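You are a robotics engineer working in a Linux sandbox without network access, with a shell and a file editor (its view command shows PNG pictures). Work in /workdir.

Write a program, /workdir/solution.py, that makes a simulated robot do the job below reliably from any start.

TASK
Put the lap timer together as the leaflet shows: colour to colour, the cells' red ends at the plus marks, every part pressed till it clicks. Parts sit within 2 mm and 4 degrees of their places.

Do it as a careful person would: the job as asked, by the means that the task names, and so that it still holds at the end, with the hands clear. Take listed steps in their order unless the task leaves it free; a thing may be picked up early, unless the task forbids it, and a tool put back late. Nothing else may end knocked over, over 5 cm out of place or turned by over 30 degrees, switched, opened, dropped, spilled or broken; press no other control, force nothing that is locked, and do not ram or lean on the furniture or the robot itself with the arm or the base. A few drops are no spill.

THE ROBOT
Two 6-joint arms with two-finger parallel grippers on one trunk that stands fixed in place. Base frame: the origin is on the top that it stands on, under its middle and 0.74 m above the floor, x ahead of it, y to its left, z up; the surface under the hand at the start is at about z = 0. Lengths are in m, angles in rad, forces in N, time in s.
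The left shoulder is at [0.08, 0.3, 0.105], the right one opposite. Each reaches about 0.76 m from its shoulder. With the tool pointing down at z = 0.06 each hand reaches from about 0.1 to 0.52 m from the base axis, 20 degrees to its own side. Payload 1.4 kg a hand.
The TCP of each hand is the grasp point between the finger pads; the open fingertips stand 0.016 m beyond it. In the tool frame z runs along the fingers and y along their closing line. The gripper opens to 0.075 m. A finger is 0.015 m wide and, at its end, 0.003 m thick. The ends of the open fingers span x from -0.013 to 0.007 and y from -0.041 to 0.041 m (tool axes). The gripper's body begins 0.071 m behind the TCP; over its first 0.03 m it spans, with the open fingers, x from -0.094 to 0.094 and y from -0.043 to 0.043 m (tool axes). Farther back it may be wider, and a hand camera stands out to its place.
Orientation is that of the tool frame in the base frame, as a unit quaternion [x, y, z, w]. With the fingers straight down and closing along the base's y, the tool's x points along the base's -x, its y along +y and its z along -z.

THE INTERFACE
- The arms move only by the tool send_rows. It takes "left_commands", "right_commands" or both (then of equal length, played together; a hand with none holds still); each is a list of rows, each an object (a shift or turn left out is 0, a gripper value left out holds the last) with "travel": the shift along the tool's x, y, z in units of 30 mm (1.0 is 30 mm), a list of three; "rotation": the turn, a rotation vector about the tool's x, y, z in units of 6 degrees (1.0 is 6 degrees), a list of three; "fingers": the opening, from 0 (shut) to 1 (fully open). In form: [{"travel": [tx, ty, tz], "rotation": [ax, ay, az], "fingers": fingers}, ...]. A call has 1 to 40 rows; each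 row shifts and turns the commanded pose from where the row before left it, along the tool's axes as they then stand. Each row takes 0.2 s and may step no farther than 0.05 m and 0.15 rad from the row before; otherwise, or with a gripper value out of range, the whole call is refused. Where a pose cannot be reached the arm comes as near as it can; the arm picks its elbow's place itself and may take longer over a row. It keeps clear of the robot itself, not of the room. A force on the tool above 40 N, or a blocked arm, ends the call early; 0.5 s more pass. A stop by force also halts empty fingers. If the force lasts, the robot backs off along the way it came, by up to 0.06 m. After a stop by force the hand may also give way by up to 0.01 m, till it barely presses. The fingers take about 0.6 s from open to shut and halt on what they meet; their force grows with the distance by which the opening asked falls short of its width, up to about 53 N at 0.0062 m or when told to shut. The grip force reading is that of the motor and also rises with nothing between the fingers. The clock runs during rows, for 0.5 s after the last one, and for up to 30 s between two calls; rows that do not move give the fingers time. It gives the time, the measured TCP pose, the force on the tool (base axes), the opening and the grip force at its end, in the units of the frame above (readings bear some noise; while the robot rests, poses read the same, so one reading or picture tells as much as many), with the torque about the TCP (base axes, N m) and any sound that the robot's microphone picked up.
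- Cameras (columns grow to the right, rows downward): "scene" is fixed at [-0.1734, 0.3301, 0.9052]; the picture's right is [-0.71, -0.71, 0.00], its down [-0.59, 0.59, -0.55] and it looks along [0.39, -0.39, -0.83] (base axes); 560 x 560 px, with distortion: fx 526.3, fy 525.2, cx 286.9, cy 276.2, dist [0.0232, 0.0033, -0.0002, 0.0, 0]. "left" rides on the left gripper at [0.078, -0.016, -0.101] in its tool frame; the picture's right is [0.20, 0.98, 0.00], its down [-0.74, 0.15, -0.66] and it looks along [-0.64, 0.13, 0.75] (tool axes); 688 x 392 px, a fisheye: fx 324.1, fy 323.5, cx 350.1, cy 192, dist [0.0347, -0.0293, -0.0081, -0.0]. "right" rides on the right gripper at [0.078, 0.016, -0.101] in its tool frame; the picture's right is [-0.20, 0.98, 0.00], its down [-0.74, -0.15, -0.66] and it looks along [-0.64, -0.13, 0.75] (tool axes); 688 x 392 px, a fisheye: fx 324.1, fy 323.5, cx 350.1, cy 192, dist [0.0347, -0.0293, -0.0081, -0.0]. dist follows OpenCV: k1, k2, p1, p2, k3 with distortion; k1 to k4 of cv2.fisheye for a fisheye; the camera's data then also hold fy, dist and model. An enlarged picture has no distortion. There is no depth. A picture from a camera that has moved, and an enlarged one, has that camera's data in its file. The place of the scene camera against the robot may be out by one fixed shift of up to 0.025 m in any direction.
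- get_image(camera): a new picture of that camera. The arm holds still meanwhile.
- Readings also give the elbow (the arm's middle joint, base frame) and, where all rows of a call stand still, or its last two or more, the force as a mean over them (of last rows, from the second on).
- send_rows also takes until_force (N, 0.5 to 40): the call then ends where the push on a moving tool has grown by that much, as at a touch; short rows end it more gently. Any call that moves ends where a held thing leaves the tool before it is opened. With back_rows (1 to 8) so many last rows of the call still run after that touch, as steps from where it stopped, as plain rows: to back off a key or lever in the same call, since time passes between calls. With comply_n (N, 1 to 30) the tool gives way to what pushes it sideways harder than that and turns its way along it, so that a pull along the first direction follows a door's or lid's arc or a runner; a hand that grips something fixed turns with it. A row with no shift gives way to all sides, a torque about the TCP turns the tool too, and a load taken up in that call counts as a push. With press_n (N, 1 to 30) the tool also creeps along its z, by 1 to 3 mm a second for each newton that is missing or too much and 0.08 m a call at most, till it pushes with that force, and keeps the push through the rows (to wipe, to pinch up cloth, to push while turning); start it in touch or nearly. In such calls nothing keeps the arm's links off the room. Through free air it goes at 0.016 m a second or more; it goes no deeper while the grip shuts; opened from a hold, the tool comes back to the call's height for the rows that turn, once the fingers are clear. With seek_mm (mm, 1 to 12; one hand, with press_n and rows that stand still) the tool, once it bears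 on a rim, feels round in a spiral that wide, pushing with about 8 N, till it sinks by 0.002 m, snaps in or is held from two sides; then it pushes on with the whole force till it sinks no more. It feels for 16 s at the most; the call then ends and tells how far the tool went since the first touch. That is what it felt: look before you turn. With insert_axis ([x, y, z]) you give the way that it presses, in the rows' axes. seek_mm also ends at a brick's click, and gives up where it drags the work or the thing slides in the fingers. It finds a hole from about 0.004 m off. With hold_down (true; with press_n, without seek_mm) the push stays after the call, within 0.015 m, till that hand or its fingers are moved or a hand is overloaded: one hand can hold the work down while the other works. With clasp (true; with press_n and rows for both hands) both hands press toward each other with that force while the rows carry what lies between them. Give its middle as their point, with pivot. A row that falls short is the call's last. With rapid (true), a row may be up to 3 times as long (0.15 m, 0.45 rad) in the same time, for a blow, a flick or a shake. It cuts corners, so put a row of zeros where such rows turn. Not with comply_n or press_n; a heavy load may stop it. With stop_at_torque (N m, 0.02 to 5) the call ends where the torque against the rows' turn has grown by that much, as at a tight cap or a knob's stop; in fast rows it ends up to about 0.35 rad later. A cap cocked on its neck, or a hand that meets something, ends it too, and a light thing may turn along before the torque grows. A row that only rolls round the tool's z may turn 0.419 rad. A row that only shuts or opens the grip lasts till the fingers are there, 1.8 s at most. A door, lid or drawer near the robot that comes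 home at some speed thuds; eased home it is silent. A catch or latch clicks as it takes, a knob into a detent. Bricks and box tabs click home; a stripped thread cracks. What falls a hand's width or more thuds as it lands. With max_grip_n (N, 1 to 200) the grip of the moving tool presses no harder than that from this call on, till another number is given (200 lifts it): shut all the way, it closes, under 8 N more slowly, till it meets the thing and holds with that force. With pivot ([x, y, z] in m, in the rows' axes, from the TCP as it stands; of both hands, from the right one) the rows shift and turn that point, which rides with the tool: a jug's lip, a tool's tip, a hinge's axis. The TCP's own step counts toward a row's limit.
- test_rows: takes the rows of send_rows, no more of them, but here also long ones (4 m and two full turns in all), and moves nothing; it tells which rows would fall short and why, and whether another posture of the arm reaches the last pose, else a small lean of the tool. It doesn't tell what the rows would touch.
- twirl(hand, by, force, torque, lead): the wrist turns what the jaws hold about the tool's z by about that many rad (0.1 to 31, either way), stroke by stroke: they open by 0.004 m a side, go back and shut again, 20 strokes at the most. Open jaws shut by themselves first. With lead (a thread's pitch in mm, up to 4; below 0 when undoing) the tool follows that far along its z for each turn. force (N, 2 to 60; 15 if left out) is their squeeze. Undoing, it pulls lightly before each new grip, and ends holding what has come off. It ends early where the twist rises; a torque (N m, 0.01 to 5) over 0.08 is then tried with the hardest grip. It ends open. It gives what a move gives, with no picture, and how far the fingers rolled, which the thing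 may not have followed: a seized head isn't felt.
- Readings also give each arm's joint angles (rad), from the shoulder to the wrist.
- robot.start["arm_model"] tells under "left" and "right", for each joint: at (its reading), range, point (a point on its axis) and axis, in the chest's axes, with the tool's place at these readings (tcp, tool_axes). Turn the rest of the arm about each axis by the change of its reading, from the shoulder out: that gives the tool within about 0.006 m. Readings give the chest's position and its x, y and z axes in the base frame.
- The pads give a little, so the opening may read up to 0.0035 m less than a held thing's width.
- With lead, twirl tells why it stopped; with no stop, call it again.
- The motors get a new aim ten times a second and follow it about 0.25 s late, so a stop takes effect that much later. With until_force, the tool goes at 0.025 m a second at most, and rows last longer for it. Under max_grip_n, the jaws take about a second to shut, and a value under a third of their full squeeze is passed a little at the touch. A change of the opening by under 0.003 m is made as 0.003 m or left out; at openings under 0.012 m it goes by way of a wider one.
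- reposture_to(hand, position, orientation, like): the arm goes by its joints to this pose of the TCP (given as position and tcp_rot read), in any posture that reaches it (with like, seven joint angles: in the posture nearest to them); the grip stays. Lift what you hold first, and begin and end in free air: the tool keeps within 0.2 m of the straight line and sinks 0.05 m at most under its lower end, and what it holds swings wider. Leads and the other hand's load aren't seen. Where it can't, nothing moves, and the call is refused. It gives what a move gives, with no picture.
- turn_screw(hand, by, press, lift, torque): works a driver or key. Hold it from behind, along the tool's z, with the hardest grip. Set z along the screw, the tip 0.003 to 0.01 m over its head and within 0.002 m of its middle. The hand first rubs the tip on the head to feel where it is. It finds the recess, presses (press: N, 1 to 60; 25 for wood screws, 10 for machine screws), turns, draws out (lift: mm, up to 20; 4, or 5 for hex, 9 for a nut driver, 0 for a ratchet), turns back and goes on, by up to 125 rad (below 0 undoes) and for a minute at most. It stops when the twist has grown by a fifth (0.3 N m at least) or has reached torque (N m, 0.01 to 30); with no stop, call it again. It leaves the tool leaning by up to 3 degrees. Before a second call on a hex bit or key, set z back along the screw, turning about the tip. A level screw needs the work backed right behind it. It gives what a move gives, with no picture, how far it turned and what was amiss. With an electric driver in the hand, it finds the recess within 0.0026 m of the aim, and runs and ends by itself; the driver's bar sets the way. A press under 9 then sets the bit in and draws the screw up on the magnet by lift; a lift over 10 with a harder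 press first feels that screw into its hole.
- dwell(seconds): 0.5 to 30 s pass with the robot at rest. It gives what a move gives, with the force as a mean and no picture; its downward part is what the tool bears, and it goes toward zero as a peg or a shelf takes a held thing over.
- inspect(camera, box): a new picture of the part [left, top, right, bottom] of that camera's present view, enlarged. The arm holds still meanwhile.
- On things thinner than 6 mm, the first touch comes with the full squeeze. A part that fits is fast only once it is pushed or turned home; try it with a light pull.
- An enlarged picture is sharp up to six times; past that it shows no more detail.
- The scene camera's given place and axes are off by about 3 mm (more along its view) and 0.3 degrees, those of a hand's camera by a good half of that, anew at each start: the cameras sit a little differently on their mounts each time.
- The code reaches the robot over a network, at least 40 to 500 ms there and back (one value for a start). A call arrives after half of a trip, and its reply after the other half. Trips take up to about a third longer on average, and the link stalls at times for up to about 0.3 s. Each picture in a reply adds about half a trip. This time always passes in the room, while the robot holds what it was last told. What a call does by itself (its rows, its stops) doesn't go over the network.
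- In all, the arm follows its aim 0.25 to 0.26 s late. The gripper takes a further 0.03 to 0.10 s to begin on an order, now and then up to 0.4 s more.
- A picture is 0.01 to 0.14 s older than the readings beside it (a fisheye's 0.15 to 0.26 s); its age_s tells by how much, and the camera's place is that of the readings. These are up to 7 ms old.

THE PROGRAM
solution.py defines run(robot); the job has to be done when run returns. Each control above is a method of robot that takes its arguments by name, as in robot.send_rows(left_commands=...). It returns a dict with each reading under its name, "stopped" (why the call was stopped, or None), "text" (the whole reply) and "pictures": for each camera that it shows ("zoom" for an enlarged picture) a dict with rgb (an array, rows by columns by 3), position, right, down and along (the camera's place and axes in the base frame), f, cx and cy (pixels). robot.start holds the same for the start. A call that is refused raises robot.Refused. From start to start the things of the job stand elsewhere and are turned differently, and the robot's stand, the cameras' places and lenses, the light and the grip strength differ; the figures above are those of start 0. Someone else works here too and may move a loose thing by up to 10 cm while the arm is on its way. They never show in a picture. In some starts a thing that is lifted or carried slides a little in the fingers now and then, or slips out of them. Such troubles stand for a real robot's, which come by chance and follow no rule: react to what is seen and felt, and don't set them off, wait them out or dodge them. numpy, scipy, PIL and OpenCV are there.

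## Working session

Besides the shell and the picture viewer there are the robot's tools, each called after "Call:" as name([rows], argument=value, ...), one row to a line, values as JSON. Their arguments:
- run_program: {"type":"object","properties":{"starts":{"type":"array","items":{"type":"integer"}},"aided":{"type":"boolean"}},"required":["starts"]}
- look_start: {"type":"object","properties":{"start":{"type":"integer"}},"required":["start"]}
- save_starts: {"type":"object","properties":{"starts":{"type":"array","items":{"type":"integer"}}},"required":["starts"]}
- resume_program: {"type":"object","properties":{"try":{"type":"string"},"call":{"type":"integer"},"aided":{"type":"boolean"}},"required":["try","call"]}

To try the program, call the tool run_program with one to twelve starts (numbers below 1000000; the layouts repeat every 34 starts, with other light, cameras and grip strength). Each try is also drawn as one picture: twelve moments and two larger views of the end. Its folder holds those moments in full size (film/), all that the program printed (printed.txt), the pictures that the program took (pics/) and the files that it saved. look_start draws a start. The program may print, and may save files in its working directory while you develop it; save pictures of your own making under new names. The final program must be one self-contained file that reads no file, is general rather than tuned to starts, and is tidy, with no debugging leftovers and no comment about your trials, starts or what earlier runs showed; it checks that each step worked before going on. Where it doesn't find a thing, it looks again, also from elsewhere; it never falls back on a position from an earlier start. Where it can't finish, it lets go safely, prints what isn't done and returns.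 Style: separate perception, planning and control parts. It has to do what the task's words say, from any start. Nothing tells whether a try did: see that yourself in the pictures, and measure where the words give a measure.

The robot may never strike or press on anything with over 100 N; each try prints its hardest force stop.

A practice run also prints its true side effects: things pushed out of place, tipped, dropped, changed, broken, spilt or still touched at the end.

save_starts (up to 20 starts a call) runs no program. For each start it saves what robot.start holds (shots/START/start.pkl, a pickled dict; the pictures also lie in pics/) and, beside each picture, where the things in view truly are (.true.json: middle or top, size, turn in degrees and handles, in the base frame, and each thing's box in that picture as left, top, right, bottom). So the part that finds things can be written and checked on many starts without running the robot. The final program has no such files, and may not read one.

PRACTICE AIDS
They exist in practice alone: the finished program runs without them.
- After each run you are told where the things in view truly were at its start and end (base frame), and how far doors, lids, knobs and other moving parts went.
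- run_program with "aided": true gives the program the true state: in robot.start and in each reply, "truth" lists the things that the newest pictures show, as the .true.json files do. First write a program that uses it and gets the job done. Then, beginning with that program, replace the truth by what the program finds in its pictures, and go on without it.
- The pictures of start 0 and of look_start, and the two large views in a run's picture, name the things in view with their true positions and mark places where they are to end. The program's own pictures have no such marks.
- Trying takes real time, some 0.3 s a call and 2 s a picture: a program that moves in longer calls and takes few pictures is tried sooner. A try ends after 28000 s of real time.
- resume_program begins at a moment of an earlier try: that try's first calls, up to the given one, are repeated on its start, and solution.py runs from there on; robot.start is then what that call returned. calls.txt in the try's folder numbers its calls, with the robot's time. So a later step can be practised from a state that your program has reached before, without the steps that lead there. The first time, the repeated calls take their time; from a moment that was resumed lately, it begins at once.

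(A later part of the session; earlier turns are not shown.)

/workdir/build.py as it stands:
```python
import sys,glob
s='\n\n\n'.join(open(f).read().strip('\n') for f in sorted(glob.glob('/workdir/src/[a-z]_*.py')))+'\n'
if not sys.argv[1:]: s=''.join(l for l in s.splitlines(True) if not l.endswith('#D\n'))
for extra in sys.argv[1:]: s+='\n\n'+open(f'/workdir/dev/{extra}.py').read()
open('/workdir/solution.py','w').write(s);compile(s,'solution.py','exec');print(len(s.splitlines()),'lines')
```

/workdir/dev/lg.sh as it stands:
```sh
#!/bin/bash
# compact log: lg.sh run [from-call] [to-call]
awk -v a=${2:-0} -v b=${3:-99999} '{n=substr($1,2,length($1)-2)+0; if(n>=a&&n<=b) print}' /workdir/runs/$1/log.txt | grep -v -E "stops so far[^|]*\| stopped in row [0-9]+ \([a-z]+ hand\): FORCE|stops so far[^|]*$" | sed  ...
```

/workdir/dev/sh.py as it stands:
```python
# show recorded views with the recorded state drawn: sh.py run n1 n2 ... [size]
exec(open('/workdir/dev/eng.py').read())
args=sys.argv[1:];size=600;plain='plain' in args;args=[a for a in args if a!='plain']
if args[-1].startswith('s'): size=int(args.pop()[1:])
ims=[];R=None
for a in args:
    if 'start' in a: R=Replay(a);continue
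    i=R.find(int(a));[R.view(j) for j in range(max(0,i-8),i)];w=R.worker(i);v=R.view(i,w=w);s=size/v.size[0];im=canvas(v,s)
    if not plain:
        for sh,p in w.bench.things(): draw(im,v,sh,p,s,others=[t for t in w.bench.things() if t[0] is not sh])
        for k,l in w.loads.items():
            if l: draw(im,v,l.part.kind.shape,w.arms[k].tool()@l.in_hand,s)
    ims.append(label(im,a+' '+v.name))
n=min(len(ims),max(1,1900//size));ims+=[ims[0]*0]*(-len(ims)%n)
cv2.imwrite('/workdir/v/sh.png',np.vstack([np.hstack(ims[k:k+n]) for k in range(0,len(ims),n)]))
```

Call:
run_program(starts=[186,187,188,189,190,191,192,193,194,195])

```text
start 186: the program ran to its end; ended at 1497 s after 808 calls; force stops 0; side effects: none; picture: runs/037_start186/film.png
truly, at the start (base frame, m): red receiver middle [0.086, 0.145, 0.011], turned -139.0 degrees; yellow receiver middle [0.446, 0.523, 0.011], turned 158.0 degrees; green receiver middle [0.159, 0.426, 0.011], turned -94.0 degrees; blue receiver middle [0.437, 0.098, 0.011], turned 19.0 degrees; purple cell middle [0.362, -0.146, 0.009], turned 75.0 degrees; purple cell middle [0.32, -0.041, 0.009], turned -80.0 degrees; processor module middle [0.283, -0.243, 0.014], turned -4.0 degrees; grey timer lid middle [0.535, -0.19, 0.024], turned -103.0 degrees; red stub aerial middle [0.22, 0.466, 0.008], turned 42.0 degrees; yellow stub aerial middle [0.212, 0.349, 0.008], turned 46.0 degrees; green stub aerial middle [0.418, 0.179, 0.008], turned -17.0 degrees; blue stub aerial middle [0.503, 0.509, 0.008], turned 80.0 degrees; orange menu knob middle [0.378, -0.018, 0.008], turned 102.0 degrees; peg block middle [0.38, 0.385, 0.011], turned -90.0 degrees; cell rest middle [0.257, -0.06, 0.004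], turned -90.0 degrees; timer base middle [0.3, 0.13, 0.016], turned -90.0 degrees
truly, at the end (base frame, m): yellow receiver middle [0.334, 0.154, 0.037], turned -90.0 degrees; green receiver middle [0.334, 0.106, 0.037], turned -89.0 degrees; blue receiver middle [0.334, 0.058, 0.037], turned -90.0 degrees; processor module middle [0.266, 0.13, 0.036], turned -90.0 degrees; grey timer lid middle [0.3, 0.13, 0.037], turned -90.0 degrees; red stub aerial middle [0.342, 0.202, 0.08], turned 135.0 degrees; yellow stub aerial middle [0.342, 0.154, 0.08], turned 131.0 degrees; green stub aerial middle [0.342, 0.106, 0.08], turned 180.0 degrees; blue stub aerial middle [0.342, 0.058, 0.08], turned -13.0 degrees; orange menu knob middle [0.26, 0.13, 0.054], turned -22.0 degrees; peg block middle [0.38, 0.385, 0.011], turned -90.0 degrees; timer base middle [0.3, 0.13, 0.016], turned -90.0 degrees; cell rest middle [0.257, -0.06, 0.004], turned -90.0 degrees; leaflet middle [0.613, 0.219, 0.133], turned -93.0 degrees
Done: every part has clicked home.

start 187: the program ran to its end; ended at 1464 s after 799 calls; force stops 0; side effects: none; picture: runs/037_start187/film.png
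truly, at the start (base frame, m): red receiver middle [0.297, 0.599, 0.011], turned -5.0 degrees; yellow receiver middle [0.191, 0.535, 0.011], turned 136.0 degrees; green receiver middle [0.261, 0.466, 0.011], turned 163.0 degrees; blue receiver middle [0.126, 0.179, 0.011], turned -91.0 degrees; purple cell middle [0.23, -0.095, 0.009], turned -74.0 degrees; purple cell middle [0.165, 0.031, 0.013], turned -95.0 degrees; processor module middle [0.135, -0.189, 0.014], turned 114.0 degrees; grey timer lid middle [0.478, -0.211, 0.024], turned -130.0 degrees; red stub aerial middle [0.484, 0.406, 0.008], turned 105.0 degrees; yellow stub aerial middle [0.367, 0.241, 0.008], turned 78.0 degrees; green stub aerial middle [0.405, 0.527, 0.008], turned -38.0 degrees; blue stub aerial middle [0.453, 0.21, 0.008], turned 156.0 degrees; orange menu knob middle [0.463, 0.09, 0.008], turned 175.0 degrees; peg block middle [0.341, 0.372, 0.011], turned -81.0 degrees; timer base middle [0.3, 0.13, 0.016], turned -90.0 degrees; leaflet middle [0.609, 0.17, 0.133], turned -90.0 degrees
truly, at the end (base frame, m): red receiver middle [0.334, 0.202, 0.037], turned -90.0 degrees; yellow receiver middle [0.334, 0.154, 0.037], turned -89.0 degrees; green receiver middle [0.334, 0.106, 0.037], turned -90.0 degrees; blue receiver middle [0.334, 0.058, 0.037], turned -90.0 degrees; processor module middle [0.266, 0.13, 0.036], turned -89.0 degrees; grey timer lid middle [0.3, 0.13, 0.037], turned -90.0 degrees; red stub aerial middle [0.342, 0.202, 0.08], turned 180.0 degrees; yellow stub aerial middle [0.342, 0.154, 0.08], turned -101.0 degrees; green stub aerial middle [0.342, 0.106, 0.08], turned 166.0 degrees; blue stub aerial middle [0.342, 0.058, 0.08], turned 134.0 degrees;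 orange menu knob middle [0.26, 0.13, 0.054], turned -50.0 degrees; peg block middle [0.341, 0.372, 0.011], turned -81.0 degrees; timer base middle [0.3, 0.13, 0.016], turned -90.0 degrees; cell rest middle [0.14, 0.033, 0.004], turned -95.0 degrees; leaflet middle [0.609, 0.17, 0.133], turned -90.0 degrees
Done: every part has clicked home.

start 188: the program ran to its end; ended at 1669 s after 858 calls; force stops 0; side effects: none; picture: runs/037_start188/film.png
truly, at the start (base frame, m): red receiver middle [0.42, 0.119, 0.011], turned 107.0 degrees; yellow receiver middle [0.211, 0.542, 0.011], turned -15.0 degrees; green receiver middle [0.315, 0.325, 0.011], turned 104.0 degrees; blue receiver middle [0.137, 0.119, 0.011], turned -62.0 degrees; purple cell middle [0.192, -0.05, 0.009], turned -15.0 degrees; purple cell middle [0.318, -0.083, 0.013], turned 23.0 degrees; processor module middle [0.212, -0.127, 0.014], turned 93.0 degrees; grey timer lid middle [0.335, -0.29, 0.024], turned 118.0 degrees; red stub aerial middle [0.363, 0.55, 0.008], turned 116.0 degrees; yellow stub aerial middle [0.46, 0.392, 0.008], turned 55.0 degrees; green stub aerial middle [0.373, 0.258, 0.008], turned 82.0 degrees; blue stub aerial middle [0.182, 0.457, 0.008], turned 81.0 degrees; orange menu knob middle [0.16, -0.232, 0.008], turned -131.0 degrees; peg block middle [0.38, 0.385, 0.011], turned -90.0 degrees; timer base middle [0.3, 0.13, 0.016], turned -90.0 degrees; leaflet middle [0.619, 0.21, 0.133], turned -89.0 degrees
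truly, at the end (base frame, m): red receiver middle [0.334, 0.202, 0.037], turned -90.0 degrees; yellow receiver middle [0.334, 0.154, 0.037], turned -89.0 degrees; green receiver middle [0.334, 0.106, 0.037], turned -90.0 degrees; blue receiver middle [0.334, 0.058, 0.037], turned -89.0 degrees; processor module middle [0.266, 0.13, 0.036], turned -90.0 degrees; grey timer lid middle [0.3, 0.13, 0.037], turned -90.0 degrees; red stub aerial middle [0.342, 0.202, 0.08], turned 32.0 degrees; yellow stub aerial middle [0.342, 0.154, 0.08], turned -179.0 degrees; green stub aerial middle [0.342, 0.106, 0.08], turned -58.0 degrees; blue stub aerial middle [0.342, 0.058, 0.08], turned -18.0 degrees; orange menu knob middle [0.26, 0.13, 0.054], turned 164.0 degrees; peg block middle [0.38, 0.385, 0.011], turned -90.0 degrees; timer base middle [0.3, 0.13, 0.016], turned -90.0 degrees; cell rest middle [0.348, -0.085, 0.004], turned -79.0 degrees; leaflet middle [0.619, 0.21, 0.133], turned -89.0 degrees
Done: every part has clicked home.

start 189: the program ran to its end; ended at 1675 s after 828 calls; force stops 1, the hardest at 40 N; side effects: none; picture: runs/037_start189/film.png
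truly, at the start (base frame, m): red receiver middle [0.417, 0.041, 0.011], turned 166.0 degrees; yellow receiver middle [0.158, 0.364, 0.011], turned -46.0 degrees; green receiver middle [0.179, 0.226, 0.011], turned 10.0 degrees; blue receiver middle [0.479, 0.164, 0.011], turned -102.0 degrees; purple cell middle [0.183, -0.081, 0.009], turned 48.0 degrees; purple cell middle [0.2, -0.256, 0.009], turned -46.0 degrees; processor module middle [0.107, -0.138, 0.014], turned 113.0 degrees; grey timer lid middle [0.459, -0.32, 0.024], turned 33.0 degrees; red stub aerial middle [0.467, -0.036, 0.008], turned -65.0 degrees; yellow stub aerial middle [0.449, 0.324, 0.008], turned -166.0 degrees; green stub aerial middle [0.48, 0.257, 0.008], turned 9.0 degrees; blue stub aerial middle [0.443, -0.021, 0.008], turned 100.0 degrees; orange menu knob middle [0.294, -0.26, 0.008], turned -14.0 degrees; peg block middle [0.38, 0.309, 0.011], turned -88.0 degrees; cell rest middle [0.257, -0.16, 0.004], turned -90.0 degrees; leaflet middle [0.609, 0.07, 0.133], turned -90.0 degrees
truly, at the end (base frame, m): red receiver middle [0.334, 0.102, 0.037], turned -90.0 degrees; yellow receiver middle [0.334, 0.054, 0.037], turned -90.0 degrees; green receiver middle [0.334, 0.006, 0.037], turned -90.0 degrees; blue receiver middle [0.334, -0.042, 0.037], turned -90.0 degrees; processor module middle [0.266, 0.03, 0.036], turned -90.0 degrees; grey timer lid middle [0.3, 0.03, 0.037], turned -90.0 degrees; red stub aerial middle [0.342, 0.102, 0.08], turned 80.0 degrees; yellow stub aerial middle [0.342, 0.054, 0.08], turned 76.0 degrees; green stub aerial middle [0.342, 0.006, 0.08], turned -4.0 degrees; blue stub aerial middle [0.342, -0.042, 0.08], turned -58.0 degrees; orange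 menu knob middle [0.26, 0.03, 0.054], turned -29.0 degrees; cell rest middle [0.257, -0.16, 0.004], turned -90.0 degrees; peg block middle [0.38, 0.309, 0.011], turned -88.0 degrees; timer base middle [0.3, 0.03, 0.016], turned -90.0 degrees
Done: every part has clicked home.

start 190: the program ran to its end; ended at 1512 s after 822 calls; force stops 0; side effects: none; picture: runs/037_start190/film.png
truly, at the start (base frame, m): red receiver middle [0.308, 0.229, 0.011], turned -46.0 degrees; yellow receiver middle [0.452, 0.269, 0.011], turned 180.0 degrees; green receiver middle [0.202, 0.44, 0.011], turned -178.0 degrees; blue receiver middle [0.225, 0.33, 0.011], turned -79.0 degrees; purple cell middle [0.086, -0.058, 0.009], turned -66.0 degrees; purple cell middle [0.346, -0.173, 0.009], turned -3.0 degrees; processor module middle [0.22, -0.428, 0.014], turned -1.0 degrees; grey timer lid middle [0.427, -0.33, 0.024], turned 22.0 degrees; red stub aerial middle [0.479, 0.363, 0.008], turned -33.0 degrees; yellow stub aerial middle [0.436, 0.343, 0.008], turned -53.0 degrees; green stub aerial middle [0.271, 0.193, 0.008], turned 115.0 degrees; blue stub aerial middle [0.234, 0.267, 0.008], turned 56.0 degrees; orange menu knob middle [0.078, -0.159, 0.008], turned -154.0 degrees; peg block middle [0.38, 0.285, 0.011], turned -90.0 degrees; leaflet middle [0.604, 0.092, 0.133], turned -92.0 degrees; timer base middle [0.3, 0.03, 0.016], turned -90.0 degrees
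truly, at the end (base frame, m): red receiver middle [0.334, 0.102, 0.037], turned -90.0 degrees; yellow receiver middle [0.334, 0.054, 0.037], turned -90.0 degrees; green receiver middle [0.334, 0.006, 0.037], turned -89.0 degrees; blue receiver middle [0.334, -0.042, 0.037], turned -89.0 degrees; processor module middle [0.266, 0.03, 0.036], turned -90.0 degrees; grey timer lid middle [0.3, 0.03, 0.037], turned -90.0 degrees; red stub aerial middle [0.342, 0.102, 0.08], turned -119.0 degrees; yellow stub aerial middle [0.342, 0.054, 0.08], turned -29.0 degrees; green stub aerial middle [0.342, 0.006, 0.08], turned 168.0 degrees; blue stub aerial middle [0.342, -0.042, 0.08], turned 150.0 degrees; orange menu knob middle [0.26, 0.03, 0.054], turned -51.0 degrees; peg block middle [0.38, 0.285, 0.011], turned -90.0 degrees; cell rest middle [0.161, -0.058, 0.004], turned -91.0 degrees; timer base middle [0.3, 0.03, 0.016], turned -90.0 degrees
Done: every part has clicked home.

start 191: the program ran to its end; ended at 1664 s after 846 calls; force stops 0; side effects: none; picture: runs/037_start191/film.png
truly, at the start (base frame, m): red receiver middle [0.452, 0.254, 0.011], turned 36.0 degrees; yellow receiver middle [0.296, 0.222, 0.011], turned -153.0 degrees; green receiver middle [0.109, 0.081, 0.011], turned 113.0 degrees; blue receiver middle [0.176, 0.204, 0.011], turned -110.0 degrees; purple cell middle [0.239, -0.266, 0.013], turned 180.0 degrees; processor module middle [0.178, 0.001, 0.014], turned 83.0 degrees; grey timer lid middle [0.396, -0.307, 0.024], turned -85.0 degrees; red stub aerial middle [0.291, 0.15, 0.008], turned -154.0 degrees; yellow stub aerial middle [0.48, 0.146, 0.008], turned -133.0 degrees; green stub aerial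 middle [0.289, 0.33, 0.008], turned -137.0 degrees; blue stub aerial middle [0.463, -0.164, 0.008], turned 173.0 degrees; orange menu knob middle [0.287, -0.42, 0.008], turned 20.0 degrees; peg block middle [0.38, 0.185, 0.011], turned -90.0 degrees; cell rest middle [0.26, -0.259, 0.004], turned -91.0 degrees; timer base middle [0.3, -0.07, 0.016], turned -90.0 degrees; leaflet middle [0.61, -0.05, 0.133], turned -90.0 degrees
truly, at the end (base frame, m): red receiver middle [0.334, 0.002, 0.037], turned -90.0 degrees; yellow receiver middle [0.334, -0.046, 0.037], turned -90.0 degrees; green receiver middle [0.334, -0.094, 0.037], turned -91.0 degrees; blue receiver middle [0.334, -0.142, 0.037], turned -91.0 degrees; processor module middle [0.266, -0.07, 0.036], turned -90.0 degrees; grey timer lid middle [0.3, -0.07, 0.037], turned -90.0 degrees; red stub aerial middle [0.342, 0.002, 0.08], turned -147.0 degrees; yellow stub aerial middle [0.342, -0.046, 0.08], turned 75.0 degrees; green stub aerial middle [0.342, -0.094, 0.08], turned -150.0 degrees; blue stub aerial middle [0.342, -0.142, 0.08], turned -119.0 degrees; orange menu knob middle [0.26, -0.07, 0.054], turned 37.0 degrees; cell rest middle [0.26, -0.259, 0.004], turned -91.0 degrees; peg block middle [0.38, 0.185, 0.011], turned -90.0 degrees; timer base middle [0.3, -0.07, 0.016], turned -90.0 degrees
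Done: every part has clicked home.

start 192: the program ran to its end; ended at 1696 s after 933 calls; force stops 0; side effects: none; picture: runs/037_start192/film.png
truly, at the start (base frame, m): red receiver middle [0.299, 0.297, 0.011], turned -177.0 degrees; yellow receiver middle [0.31, 0.205, 0.011], turned 36.0 degrees; green receiver middle [0.111, 0.057, 0.011], turned 127.0 degrees; blue receiver middle [0.473, -0.097, 0.011], turned 116.0 degrees; purple cell middle [0.154, -0.252, 0.009], turned -79.0 degrees; purple cell middle [0.319, -0.269, 0.009], turned 135.0 degrees; processor module middle [0.438, -0.309, 0.014], turned 27.0 degrees; grey timer lid middle [0.286, -0.503, 0.024], turned -82.0 degrees; red stub aerial middle [0.487, -0.167, 0.008], turned -46.0 degrees; yellow stub aerial middle [0.245, 0.286, 0.008], turned -50.0 degrees; green stub aerial middle [0.144, -0.036, 0.008], turned 151.0 degrees; blue stub aerial middle [0.39, -0.229, 0.008], turned 169.0 degrees; orange menu knob middle [0.177, -0.151, 0.008], turned -174.0 degrees; cell rest middle [0.257, -0.31, 0.004], turned -90.0 degrees; peg block middle [0.38, 0.135, 0.011], turned -90.0 degrees; timer base middle [0.3, -0.12, 0.016], turned -90.0 degrees
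truly, at the end (base frame, m): red receiver middle [0.334, -0.048, 0.037], turned -89.0 degrees; yellow receiver middle [0.334, -0.096, 0.037], turned -89.0 degrees; green receiver middle [0.334, -0.144, 0.037], turned -90.0 degrees; blue receiver middle [0.334, -0.192, 0.037], turned -90.0 degrees; processor module middle [0.266, -0.12, 0.036], turned -90.0 degrees; grey timer lid middle [0.3, -0.12, 0.037], turned -90.0 degrees; red stub aerial middle [0.342, -0.048, 0.08], turned -132.0 degrees; yellow stub aerial middle [0.342, -0.096, 0.08], turned -89.0 degrees; green stub aerial middle [0.342, -0.144, 0.08], turned 47.0 degrees; blue stub aerial middle [0.342, -0.192, 0.08], turned -150.0 degrees; orange menu knob middle [0.26, -0.12, 0.054], turned -37.0 degrees; cell rest middle [0.257, -0.31, 0.004], turned -90.0 degrees; timer base middle [0.3, -0.12, 0.016], turned -90.0 degrees; peg block middle [0.38, 0.135, 0.011], turned -90.0 degrees
Done: every part has clicked home.

start 193: the program ran to its end; ended at 1551 s after 841 calls; force stops 0; side effects: none; picture: runs/037_start193/film.png
truly, at the start (base frame, m): red receiver middle [0.254, 0.487, 0.011], turned -74.0 degrees; yellow receiver middle [0.466, 0.12, 0.011], turned -116.0 degrees; green receiver middle [0.474, 0.213, 0.011], turned -110.0 degrees; blue receiver middle [0.299, 0.178, 0.011], turned -143.0 degrees; purple cell middle [0.191, -0.334, 0.009], turned -35.0 degrees; purple cell middle [0.179, -0.157, 0.013], turned -80.0 degrees; processor module middle [0.274, -0.187, 0.014], turned 4.0 degrees; grey timer lid middle [0.428, -0.215, 0.024], turned -91.0 degrees; red stub aerial middle [0.206, 0.153, 0.008], turned -120.0 degrees; yellow stub aerial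 middle [0.191, 0.4, 0.008], turned -23.0 degrees; green stub aerial middle [0.433, 0.161, 0.008], turned 135.0 degrees; blue stub aerial middle [0.417, -0.013, 0.008], turned -176.0 degrees; orange menu knob middle [0.256, -0.358, 0.008], turned -116.0 degrees; peg block middle [0.387, 0.273, 0.011], turned -96.0 degrees; cell rest middle [0.162, -0.15, 0.004], turned -126.0 degrees; timer base middle [0.3, 0.03, 0.016], turned -90.0 degrees
truly, at the end (base frame, m): red receiver middle [0.334, 0.102, 0.037], turned -89.0 degrees; yellow receiver middle [0.334, 0.054, 0.037], turned -90.0 degrees; green receiver middle [0.334, 0.006, 0.037], turned -90.0 degrees; blue receiver middle [0.334, -0.042, 0.037], turned -90.0 degrees; processor module middle [0.266, 0.03, 0.036], turned -91.0 degrees; grey timer lid middle [0.3, 0.03, 0.037], turned -90.0 degrees; red stub aerial middle [0.342, 0.102, 0.08], turned 131.0 degrees; yellow stub aerial middle [0.342, 0.054, 0.08], turned 121.0 degrees; green stub aerial middle [0.342, 0.006, 0.08], turned 81.0 degrees; blue stub aerial middle [0.342, -0.042, 0.08], turned -58.0 degrees; orange menu knob middle [0.26, 0.03, 0.054], turned -41.0 degrees; peg block middle [0.387, 0.273, 0.011], turned -96.0 degrees; timer base middle [0.3, 0.03, 0.016], turned -90.0 degrees
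Done: every part has clicked home.

start 194: the program ran to its end; ended at 671 s after 311 calls; force stops 0; side effects: none; picture: runs/037_start194/film.png
truly, at the start (base frame, m): red receiver middle [0.221, 0.416, 0.011], turned -34.0 degrees; yellow receiver middle [0.453, 0.056, 0.011], turned -37.0 degrees; green receiver middle [0.48, 0.482, 0.011], turned -118.0 degrees; blue receiver middle [0.189, 0.248, 0.011], turned 152.0 degrees; purple cell middle [0.125, 0.046, 0.009], turned 99.0 degrees; purple cell middle [0.152, -0.043, 0.009], turned 100.0 degrees; processor module middle [0.192, -0.247, 0.014], turned -141.0 degrees; grey timer lid middle [0.394, -0.258, 0.024], turned 64.0 degrees; red stub aerial middle [0.284, 0.4, 0.008], turned -154.0 degrees; yellow stub aerial middle [0.447, 0.373, 0.008], turned 101.0 degrees; green stub aerial middle [0.397, 0.17, 0.008], turned -65.0 degrees; orange menu knob middle [0.073, -0.129, 0.008], turned 68.0 degrees; peg block middle [0.38, 0.385, 0.011], turned -90.0 degrees; timer base middle [0.3, 0.13, 0.016], turned -90.0 degrees; leaflet middle [0.609, 0.17, 0.133], turned -90.0 degrees; cell rest middle [0.257, -0.06, 0.004], turned -90.0 degrees
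truly, at the end (base frame, m): red receiver middle [0.334, 0.202, 0.037], turned -90.0 degrees; yellow receiver middle [0.334, 0.154, 0.037], turned -90.0 degrees; green receiver middle [0.334, 0.106, 0.037], turned -90.0 degrees; blue receiver middle [0.15, 0.281, 0.011], turned 160.0 degrees; purple cell middle [0.125, 0.046, 0.009], turned 99.0 degrees; purple cell middle [0.152, -0.043, 0.009], turned 100.0 degrees; grey timer lid middle [0.394, -0.258, 0.024], turned 64.0 degrees; red stub aerial middle [0.284, 0.4, 0.008], turned -154.0 degrees; yellow stub aerial middle [0.447, 0.373, 0.008], turned 101.0 degrees; green stub aerial middle [0.397, 0.17, 0.008], turned -65.0 degrees; blue stub aerial middle [0.162, 0.166, 0.008], turned 148.0 degrees; orange menu knob middle [0.073, -0.129, 0.008], turned 68.0 degrees; peg block middle [0.38, 0.385, 0.011], turned -90.0 degrees; timer base middle [0.3, 0.13, 0.016], turned -90.0 degrees; cell rest middle [0.257, -0.06, 0.004], turned -90.0 degrees; leaflet middle [0.609, 0.17, 0.133], turned -90.0 degrees
Stopped because the blue receiver has been taken up again and again.
Not done: blue receiver, cell, cell, processor, lid, red aerial, yellow aerial, green aerial, blue aerial, knob.

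start 195: the program ran to its end; ended at 1817 s after 850 calls; force stops 0; side effects: none; picture: runs/037_start195/film.png
truly, at the start (base frame, m): red receiver middle [0.154, 0.154, 0.011], turned -133.0 degrees; yellow receiver middle [0.453, 0.464, 0.011], turned 133.0 degrees; green receiver middle [0.301, 0.381, 0.011], turned -178.0 degrees; blue receiver middle [0.425, 0.051, 0.011], turned 13.0 degrees; purple cell middle [0.23, -0.16, 0.009], turned 123.0 degrees; purple cell middle [0.278, -0.048, 0.013], turned -84.0 degrees; processor module middle [0.082, 0.105, 0.014], turned -104.0 degrees; grey timer lid middle [0.406, -0.135, 0.024], turned -95.0 degrees; red stub aerial middle [0.435, 0.326, 0.008], turned 6.0 degrees; yellow stub aerial middle [0.167, 0.483, 0.008], turned 168.0 degrees; green stub aerial middle [0.342, 0.542, 0.008], turned -159.0 degrees; blue stub aerial middle [0.161, 0.418, 0.008], turned 122.0 degrees; orange menu knob middle [0.428, -0.283, 0.008], turned 17.0 degrees; peg block middle [0.38, 0.385, 0.011], turned -90.0 degrees; timer base middle [0.3, 0.13, 0.016], turned -90.0 degrees; leaflet middle [0.605, 0.188, 0.133], turned -88.0 degrees
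truly, at the end (base frame, m): yellow receiver middle [0.334, 0.154, 0.037], turned -90.0 degrees; green receiver middle [0.334, 0.106, 0.037], turned -89.0 degrees; blue receiver middle [0.334, 0.058, 0.037], turned -91.0 degrees; processor module middle [0.266, 0.13, 0.036], turned -90.0 degrees; grey timer lid middle [0.3, 0.13, 0.037], turned -90.0 degrees; red stub aerial middle [0.342, 0.202, 0.08], turned 134.0 degrees; yellow stub aerial middle [0.342, 0.154, 0.08], turned 133.0 degrees; green stub aerial middle [0.342, 0.106, 0.08], turned 142.0 degrees; blue stub aerial middle [0.342, 0.058, 0.08], turned 104.0 degrees; orange menu knob middle [0.26, 0.13, 0.054], turned -60.0 degrees; peg block middle [0.38, 0.385, 0.011], turned -90.0 degrees; timer base middle [0.3, 0.13, 0.016], turned -90.0 degrees; cell rest middle [0.252, -0.05, 0.004], turned -84.0 degrees; leaflet middle [0.605, 0.188, 0.133], turned -88.0 degrees
Done: every part has clicked home.
```

View /workdir/runs/037_start194/film.png

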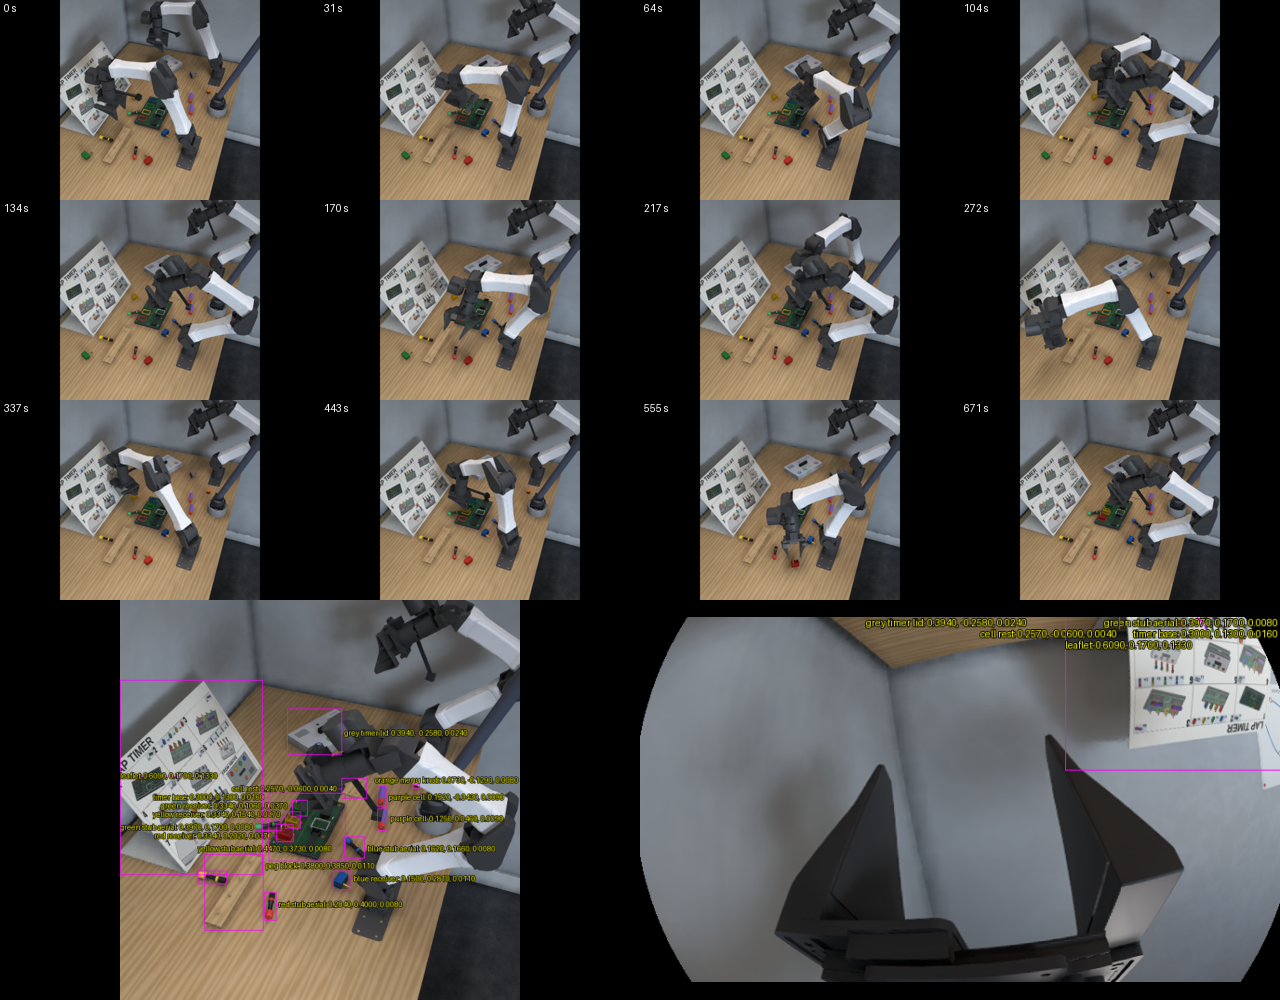

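```bash
cd /workdir && cat runs/037_start189/printed.txt | head; grep -v -E "send_rows$|inspect$|test_rows$" runs/037_start189/calls.txt | head; python build.py x_common xj
```

```text
Done: every part has clicked home.
2718 lines
```

Call:
run_program(starts=[194,189])

```text
start 194: the program ran to its end; ended at 1890 s after 1057 calls; force stops 0; side effects: none; picture: runs/038_start194/film.png
truly, at the start (base frame, m): red receiver middle [0.221, 0.416, 0.011], turned -34.0 degrees; yellow receiver middle [0.453, 0.056, 0.011], turned -37.0 degrees; green receiver middle [0.48, 0.482, 0.011], turned -118.0 degrees; blue receiver middle [0.189, 0.248, 0.011], turned 152.0 degrees; purple cell middle [0.125, 0.046, 0.009], turned 99.0 degrees; purple cell middle [0.152, -0.043, 0.009], turned 100.0 degrees; processor module middle [0.192, -0.247, 0.014], turned -141.0 degrees; grey timer lid middle [0.394, -0.258, 0.024], turned 64.0 degrees; red stub aerial middle [0.284, 0.4, 0.008], turned -154.0 degrees; yellow stub aerial middle [0.447, 0.373, 0.008], turned 101.0 degrees; green stub aerial middle [0.397, 0.17, 0.008], turned -65.0 degrees; orange menu knob middle [0.073, -0.129, 0.008], turned 68.0 degrees; peg block middle [0.38, 0.385, 0.011], turned -90.0 degrees; timer base middle [0.3, 0.13, 0.016], turned -90.0 degrees; leaflet middle [0.609, 0.17, 0.133], turned -90.0 degrees; cell rest middle [0.257, -0.06, 0.004], turned -90.0 degrees
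truly, at the end (base frame, m): red receiver middle [0.334, 0.202, 0.037], turned -90.0 degrees; yellow receiver middle [0.334, 0.154, 0.037], turned -90.0 degrees; green receiver middle [0.334, 0.106, 0.037], turned -90.0 degrees; blue receiver middle [0.334, 0.058, 0.037], turned -89.0 degrees; processor module middle [0.266, 0.13, 0.036], turned -90.0 degrees; grey timer lid middle [0.3, 0.13, 0.037], turned -90.0 degrees; red stub aerial middle [0.342, 0.202, 0.08], turned 164.0 degrees; yellow stub aerial middle [0.342, 0.154, 0.08], turned -29.0 degrees; green stub aerial middle [0.342, 0.106, 0.08], turned 0.0 degrees; blue stub aerial middle [0.342, 0.058, 0.08], turned 169.0 degrees; orange menu knob middle [0.157, 0.09, 0.008], turned -147.0 degrees; peg block middle [0.38, 0.385, 0.011], turned -90.0 degrees; timer base middle [0.3, 0.13, 0.016], turned -90.0 degrees; cell rest middle [0.257, -0.06, 0.004], turned -90.0 degrees; leaflet middle [0.609, 0.17, 0.133], turned -90.0 degrees
RESULT gave up the knob did not go into its seat
RESULT ['knob'] troubles 12 cpu 342

start 189: the program ran to its end; ended at 1601 s after 801 calls; force stops 0; side effects: none; picture: runs/038_start189/film.png
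truly, at the start (base frame, m): red receiver middle [0.417, 0.041, 0.011], turned 166.0 degrees; yellow receiver middle [0.158, 0.364, 0.011], turned -46.0 degrees; green receiver middle [0.179, 0.226, 0.011], turned 10.0 degrees; blue receiver middle [0.479, 0.164, 0.011], turned -102.0 degrees; purple cell middle [0.183, -0.081, 0.009], turned 48.0 degrees; purple cell middle [0.2, -0.256, 0.009], turned -46.0 degrees; processor module middle [0.107, -0.138, 0.014], turned 113.0 degrees; grey timer lid middle [0.459, -0.32, 0.024], turned 33.0 degrees; red stub aerial middle [0.467, -0.036, 0.008], turned -65.0 degrees; yellow stub aerial middle [0.449, 0.324, 0.008], turned -166.0 degrees; green stub aerial middle [0.48, 0.257, 0.008], turned 9.0 degrees; blue stub aerial middle [0.443, -0.021, 0.008], turned 100.0 degrees; orange menu knob middle [0.294, -0.26, 0.008], turned -14.0 degrees; peg block middle [0.38, 0.309, 0.011], turned -88.0 degrees; cell rest middle [0.257, -0.16, 0.004], turned -90.0 degrees; leaflet middle [0.609, 0.07, 0.133], turned -90.0 degrees
truly, at the end (base frame, m): red receiver middle [0.334, 0.102, 0.037], turned -90.0 degrees; yellow receiver middle [0.334, 0.054, 0.037], turned -90.0 degrees; green receiver middle [0.334, 0.006, 0.037], turned -89.0 degrees; blue receiver middle [0.334, -0.042, 0.037], turned -90.0 degrees; processor module middle [0.266, 0.03, 0.036], turned -90.0 degrees; grey timer lid middle [0.3, 0.03, 0.037], turned -90.0 degrees; red stub aerial middle [0.342, 0.102, 0.08], turned 71.0 degrees; yellow stub aerial middle [0.342, 0.054, 0.08], turned 81.0 degrees; green stub aerial middle [0.342, 0.006, 0.08], turned -7.0 degrees; blue stub aerial middle [0.342, -0.042, 0.08], turned -60.0 degrees; orange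 menu knob middle [0.26, 0.03, 0.054], turned -26.0 degrees; cell rest middle [0.257, -0.16, 0.004], turned -90.0 degrees; peg block middle [0.38, 0.309, 0.011], turned -88.0 degrees; timer base middle [0.3, 0.03, 0.016], turned -90.0 degrees
RESULT [] troubles 1 cpu 314
```

```bash
cd /workdir; W=140 dev/lg.sh 038_start194 | grep -E "blue receiver|Trouble" | head -30; n=$(grep -m1 "== knob" runs/038_start194/log.txt | sed -E 's/^\[([0-9]+)\].*/\1/'); W=150 dev/lg.sh 038_start194 $n | grep -v "==" | sed -e 's/send_rows: //' -e 's/ (.* hand): FORCE//' | head -75
```

```text
[82] found [('blue aerial', [161.0, 168.0, 9.0]), ('blue receiver', [188.0, 250.0, 13.0])] lost []
[216] == blue receiver loose t 451 cpu 134
[220] examine blue receiver [905, 906, 971, 239, 637, 573, 302] q0.85 f0.96 [0.7 0.9 -2.4 -1.3 -0.2 0.9]
[220] take blue receiver left cost 6.3 tool [0.196 0.239 0.022] [0.013 0.057 -0.998] w 0.022 0.036
[230] == blue receiver held t 475 cpu 143
[236] == blue receiver loose t 490 cpu 146
[240] examine blue receiver [878, 878, 878, 220, 879, 166, 588] q0.95 f0.92 [-1.9 -0.8 -1.5 -0.2 0.6 -0.4]
[240] take blue receiver left cost 4.5 tool [0.178 0.226 0.02] [-0.645 -0.011 -0.764] w 0.034 0.048
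[250] == blue receiver held t 518 cpu 155
[256] == blue receiver loose t 534 cpu 158
[260] examine blue receiver [766, 759, 383, 362, 511, 509, 260] q0.96 f0.91 [1. 1.4 -1.9 -0.6 0.3 0.6]
[260] take blue receiver left cost 0.1 tool [0.211 0.323 0.028] [0.01 0.005 -1.] w 0.022 0.036
[270] == blue receiver held t 553 cpu 162
[273] seat blue receiver left cost 0.0 tool [0.335 0.058 0.045] [0. -0.001 -1.] w 0.022 0.036
[809] Trouble: the left arm was stopped: stopped in row 7 (left hand): the held thing left the tool
[841] Trouble: the knob did not go into its seat
[856] Trouble: the knob did not go into its seat
[871] Trouble: the knob did not go into its seat
[906] Trouble: the knob did not go into its seat
[920] Trouble: the knob did not go into its seat
[936] Trouble: the knob did not go into its seat
[970] Trouble: the knob did not go into its seat
[984] Trouble: the knob did not go into its seat
[999] Trouble: the knob did not go into its seat
[1033] Trouble: the knob did not go into its seat
[1047] Trouble: the knob did not go into its seat
[800] examine knob [402, 557, 397, 371, 390, 320, 292] q0.96 f0.99 [1.3 3.2 4.8 -0.7 -1.9 -6.5]
[800] take knob left cost 0.3 tool [0.071 -0.129 0.025] [-0.193 0.005 -0.981] w 0.022 0.036
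[808] sank [0.7 -0.7 1.6 -0.3 -0.2 -0.1] width 0.0202
[809] stopped in row 7 (left hand): the held thing left the tool
[809] Trouble: the left arm was stopped: stopped in row 7 (left hand): the held thing left the tool
[814] found [('knob', [39.0, -97.0, 8.0])] lost []
[817] examine knob [304, 433, 370, 269, 228, 233, 217] q0.75 f0.98 [1.5 0.2 2.1 -0.5 0.5 4.3]
[817] take knob left cost 0.3 tool [0.044 -0.097 0.02] [0.006 -0.008 -1.] w 0.022 0.036
[825] sank [-0.8 0.2 1. -0.3 0. -0.] width 0.0206
[827] in hand 407 329 q0.77 f0.94 [2.9 0. -5.9 0.1 -2.8 -0.]
[830] seat knob left cost 0.2 tool [0.256 0.128 0.06] [0.048 -0.003 -0.999] w 0.022 0.036
[831] in hand 461 461 q0.82 f0.95 [-1.4 -0.4 0. -0.2 0.1 -0.]
[832] timer 0.77 277 [1. -0.1 -0.4 -0.1 -0.2 0.5] [0.15 0.16 0.26 0.11 0.21 0.15]
[832] off by [-3.2 1.1 3.1 0.2 -0. 0.]
[834] timer 0.85 280 [1.1 -0.1 -0.3 -0. -0.2 0.6] [0.15 0.15 0.26 0.11 0.22 0.14]
[834] off by [-0.6 0.2 2.7 0.2 -0.2 0.]
[838] above [0.2 -0.3 12.7 -0.2 -0.1 -0.2]
[839] touch [0.1 0.1 12.6 -0. -0.3 -0.2] False
[841] the left tool went since the first touch: [-0.0003, -0.0001, 0.0]
[841] seek [-0.9 0.2 11.4 -0.5 -1.6 0.1] False
[841] Trouble: the knob did not go into its seat
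[847] seat knob left cost 0.2 tool [0.257 0.128 0.061] [0.046 -0.006 -0.999] w 0.022 0.036
[848] in hand 467 467 q0.83 f0.95 [-0.1 -0. 0.2 0.2 -0. 0.]
[849] timer 0.86 280 [0.9 -0.1 -0.6 -0. -0.1 0.6] [0.15 0.15 0.25 0.11 0.21 0.14]
[849] off by [-0.5 1.1 1.8 -0. 0. -0.]
[853] above [0.7 -0.2 12.1 0.1 0. 0.1]
[854] touch [0.3 0.2 12.4 0.1 0. 0.] False
[856] the left tool went since the first touch: [-0.0002, 0.0, -0.0001]
[856] seek [-0.8 0.1 11.7 -0.3 -1.2 -0.6] False
[856] Trouble: the knob did not go into its seat
[862] seat knob left cost 0.2 tool [0.257 0.128 0.061] [0.046 -0.003 -0.999] w 0.022 0.036
[863] in hand 462 462 q0.83 f0.95 [-0.2 -0.1 0.1 0. 0.2 -0.]
[864] timer 0.85 280 [0.7 -0.4 -0.5 -0.1 -0.2 0.5] [0.15 0.15 0.25 0.11 0.22 0.14]
[864] off by [-1.2 0.8 1.2 0.4 0.3 0.]
[868] above [0.1 -0.5 12.3 -0. -0. -0.1]
[869] touch [-0.1 -0. 12.1 0.1 -0.1 -0.1] False
[871] the left tool went since the first touch: [-0.0003, 0.0001, -0.0001]
[871] seek [-1.2 0. 11.2 0.3 -2.3 -0.8] False
[871] Trouble: the knob did not go into its seat
[877] set down left cost 2.8 tool [0.129 -0.014 0.015] [0.044 -0.002 -0.999] up [0. 0. 1.]
[884] examine knob [559, 557, 559, 319, 318, 296, 544] q0.96 f0.98 [-1. 1.1 3.3 -1.1 -1.4 -66.3]
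[884] take knob left cost 0.5 tool [0.13 -0.01 0.021] [-0.202 -0.003 -0.979] w 0.022 0.036
[892] sank [0.6 -0.1 0.9 -0.1 0.1 -0.1] width 0.0201
[894] in hand 473 473 q0.84 f0.95 [0.8 -0.6 -2.4 -0.1 -0.6 0.]
[897] seat knob left cost 0.0 tool [0.261 0.129 0.065] [-0.165 -0.004 -0.986] w 0.022 0.036
[898] in hand 468 468 q0.82 f0.95 [-0.2 0. -0.1 0.1 0.1 -0.]
[899] timer 0.95 373 [0.6 -0.1 -0.2 -0.1 0.2 0.5] [0.1 0.16 0.16 0.12 0.14 0.08]
[899] off by [-0.3 0.2 0.2 0.1 -0.6 0.]
[903] above [0.1 -0.8 12.6 -0.3 0.3 0.2]
[904] touch [0.3 0.3 11. -0.3 0.3 0.2] False
[906] the left tool went since the first touch: [-0.0002, 0.0001, 0.0]
[906] seek [-0.1 0.2 10.6 -0.7 -0.4 -0.4] False
[906] Trouble: the knob did not go into its seat
[911] seat knob left cost 0.0 tool [0.261 0.129 0.065] [-0.167 -0.003 -0.986] w 0.022 0.036
[912] in hand 477 477 q0.84 f0.95 [0.2 0.1 -0.2 -0.2 0.1 0.]
[913] timer 0.97 369 [0.2 -0.7 -0.3 -0.1 0.2 0.3] [0.1 0.16 0.16 0.12 0.13 0.08]
[913] off by [-1.1 1.1 1.2 0.4 -0.1 -0.]
[917] above [1. -0.6 11.8 -0. 0.1 -0.1]
[918] touch [0.8 0. 11.5 -0. 0.1 -0.1] False
[920] the left tool went since the first touch: [-0.0002, 0.0001, 0.0]
[920] seek [-0.2 -0.1 11. -0.6 -0.5 -0.4] False
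[920] Trouble: the knob did not go into its seat
[925] seat knob left cost 0.0 tool [0.261 0.129 0.065] [-0.17 -0.006 -0.985] w 0.022 0.036
[926] in hand 473 473 q0.84 f0.94 [-0.2 0.1 0.1 0.1 0.2 -0.]
[927] timer 0.96 376 [0.1 -0.8 -0.5 -0.1 0.2 0.3] [0.1 0.16 0.16 0.12 0.13 0.08]
[927] off by [-2.5 2.1 1.2 0.1 0.1 -0.]
[929] timer 0.95 378 [-0.3 -1.1 -0.5 -0.1 0.2 0.2] [0.1 0.16 0.16 0.12 0.14 0.08]
[929] off by [0.1 -0.3 1.4 0.2 -0.2 -0.]
[933] above [0. -0.4 11.8 0.1 -0.2 -0.3]
[934] touch [-0.8 0.1 11.8 -0. -0.3 -0.3] False
[936] the left tool went since the first touch: [-0.0002, 0.0001, 0.0]
[936] seek [-0.5 0.8 10.7 -0.4 -0.9 -0.6] False
[936] Trouble: the knob did not go into its seat
[941] set down left cost 2.2 tool [0.13 -0.012 0.019] [-0.172 -0.004 -0.985] up [0. 0. 1.]
[948] examine knob [560, 561, 561, 336, 325, 555, 290] q0.97 f0.97 [-0.8 -1.2 3.7 -2.4 0.8 -0.3]
```

```bash
cd /workdir && grep Trouble runs/038_start189/log.txt | cut -c1-200; ls runs/037_start194/pics | tail -30 | tr '\n' ' '; tail -45 runs/037_start194/calls.txt | tr '\n' ';'
```

```text
[171] Trouble: the red receiver is not where it was seen
236_zoom.json 236_zoom.png 248_zoom.json 248_zoom.png 252_zoom.json 252_zoom.png 256_zoom.json 256_zoom.png 261_zoom.json 261_zoom.png 269_zoom.json 269_zoom.png 277_zoom.json 277_zoom.png 288_zoom.json 288_zoom.png 299_zoom.json 299_zoom.png 309_zoom.json 309_zoom.png 313_zoom.json 313_zoom.png 314_zoom.json 314_zoom.png 338_zoom.json 338_zoom.png 343_zoom.json 343_zoom.png 354_zoom.json 354_zoom.png 267 572.3 s inspect;268 573.6 s test_rows;269 577.1 s send_rows;270 577.2 s test_rows;271 577.3 s inspect;272 577.8 s inspect;273 579.3 s send_rows;274 580.3 s send_rows;275 581.2 s send_rows;276 582.3 s send_rows;277 583.7 s send_rows;278 585.9 s send_rows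;279 586.9 s send_rows;280 589.3 s send_rows;281 592.7 s send_rows;282 593.1 s test_rows;283 593.1 s test_rows;284 595.7 s send_rows;285 599.1 s test_rows;286 599.2 s test_rows;287 599.3 s test_rows;288 604.3 s send_rows;289 608.8 s send_rows;290 612.1 s test_rows;291 613.0 s send_rows;292 616.6 s test_rows;293 624.9 s send_rows;294 625.0 s inspect;295 630.0 s send_rows;296 630.0 s test_rows;297 633.5 s test_rows;298 635.1 s send_rows;299 635.1 s inspect;300 640.6 s send_rows;301 640.6 s test_rows;302 643.8 s test_rows;303 645.4 s send_rows;304 648.4 s test_rows;305 649.4 s send_rows;306 652.3 s test_rows;307 657.1 s send_rows;308 661.7 s send_rows;309 661.7 s inspect;310 666.1 s test_rows;311 670.7 s send_rows;
```

```bash
cd /workdir; ls; ls runs | tail -20; wc -l src/*; cat dev/opts.py; python dev/sh.py 038_start194 817 827 884 plain
```

```text
__pycache__
build.py
dev
mont.py
pics
runs
shots
solution.py
src
start0
t2.py
tru.py
tru.txt
v
032_start125
033_start114
034_start114
035_start116
036_start139
036_start148
036_start151
036_start165
037_start186
037_start187
037_start188
037_start189
037_start190
037_start191
037_start192
037_start193
037_start194
037_start195
038_start189
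038_start194
   335 src/a_geometry.py
   177 src/b_things.py
   116 src/c_arms.py
   279 src/d_vision.py
   236 src/e_finding.py
    55 src/f_calibration.py
    76 src/g_bench.py
   232 src/h_space.py
   221 src/i_routes.py
   153 src/k_control.py
   153 src/m_worker.py
   167 src/n_survey.py
   402 src/p_handling.py
    79 src/z_job.py
  2681 total
STOP=lambda job,part: job.worker.link.readings['time_s']>3000
```

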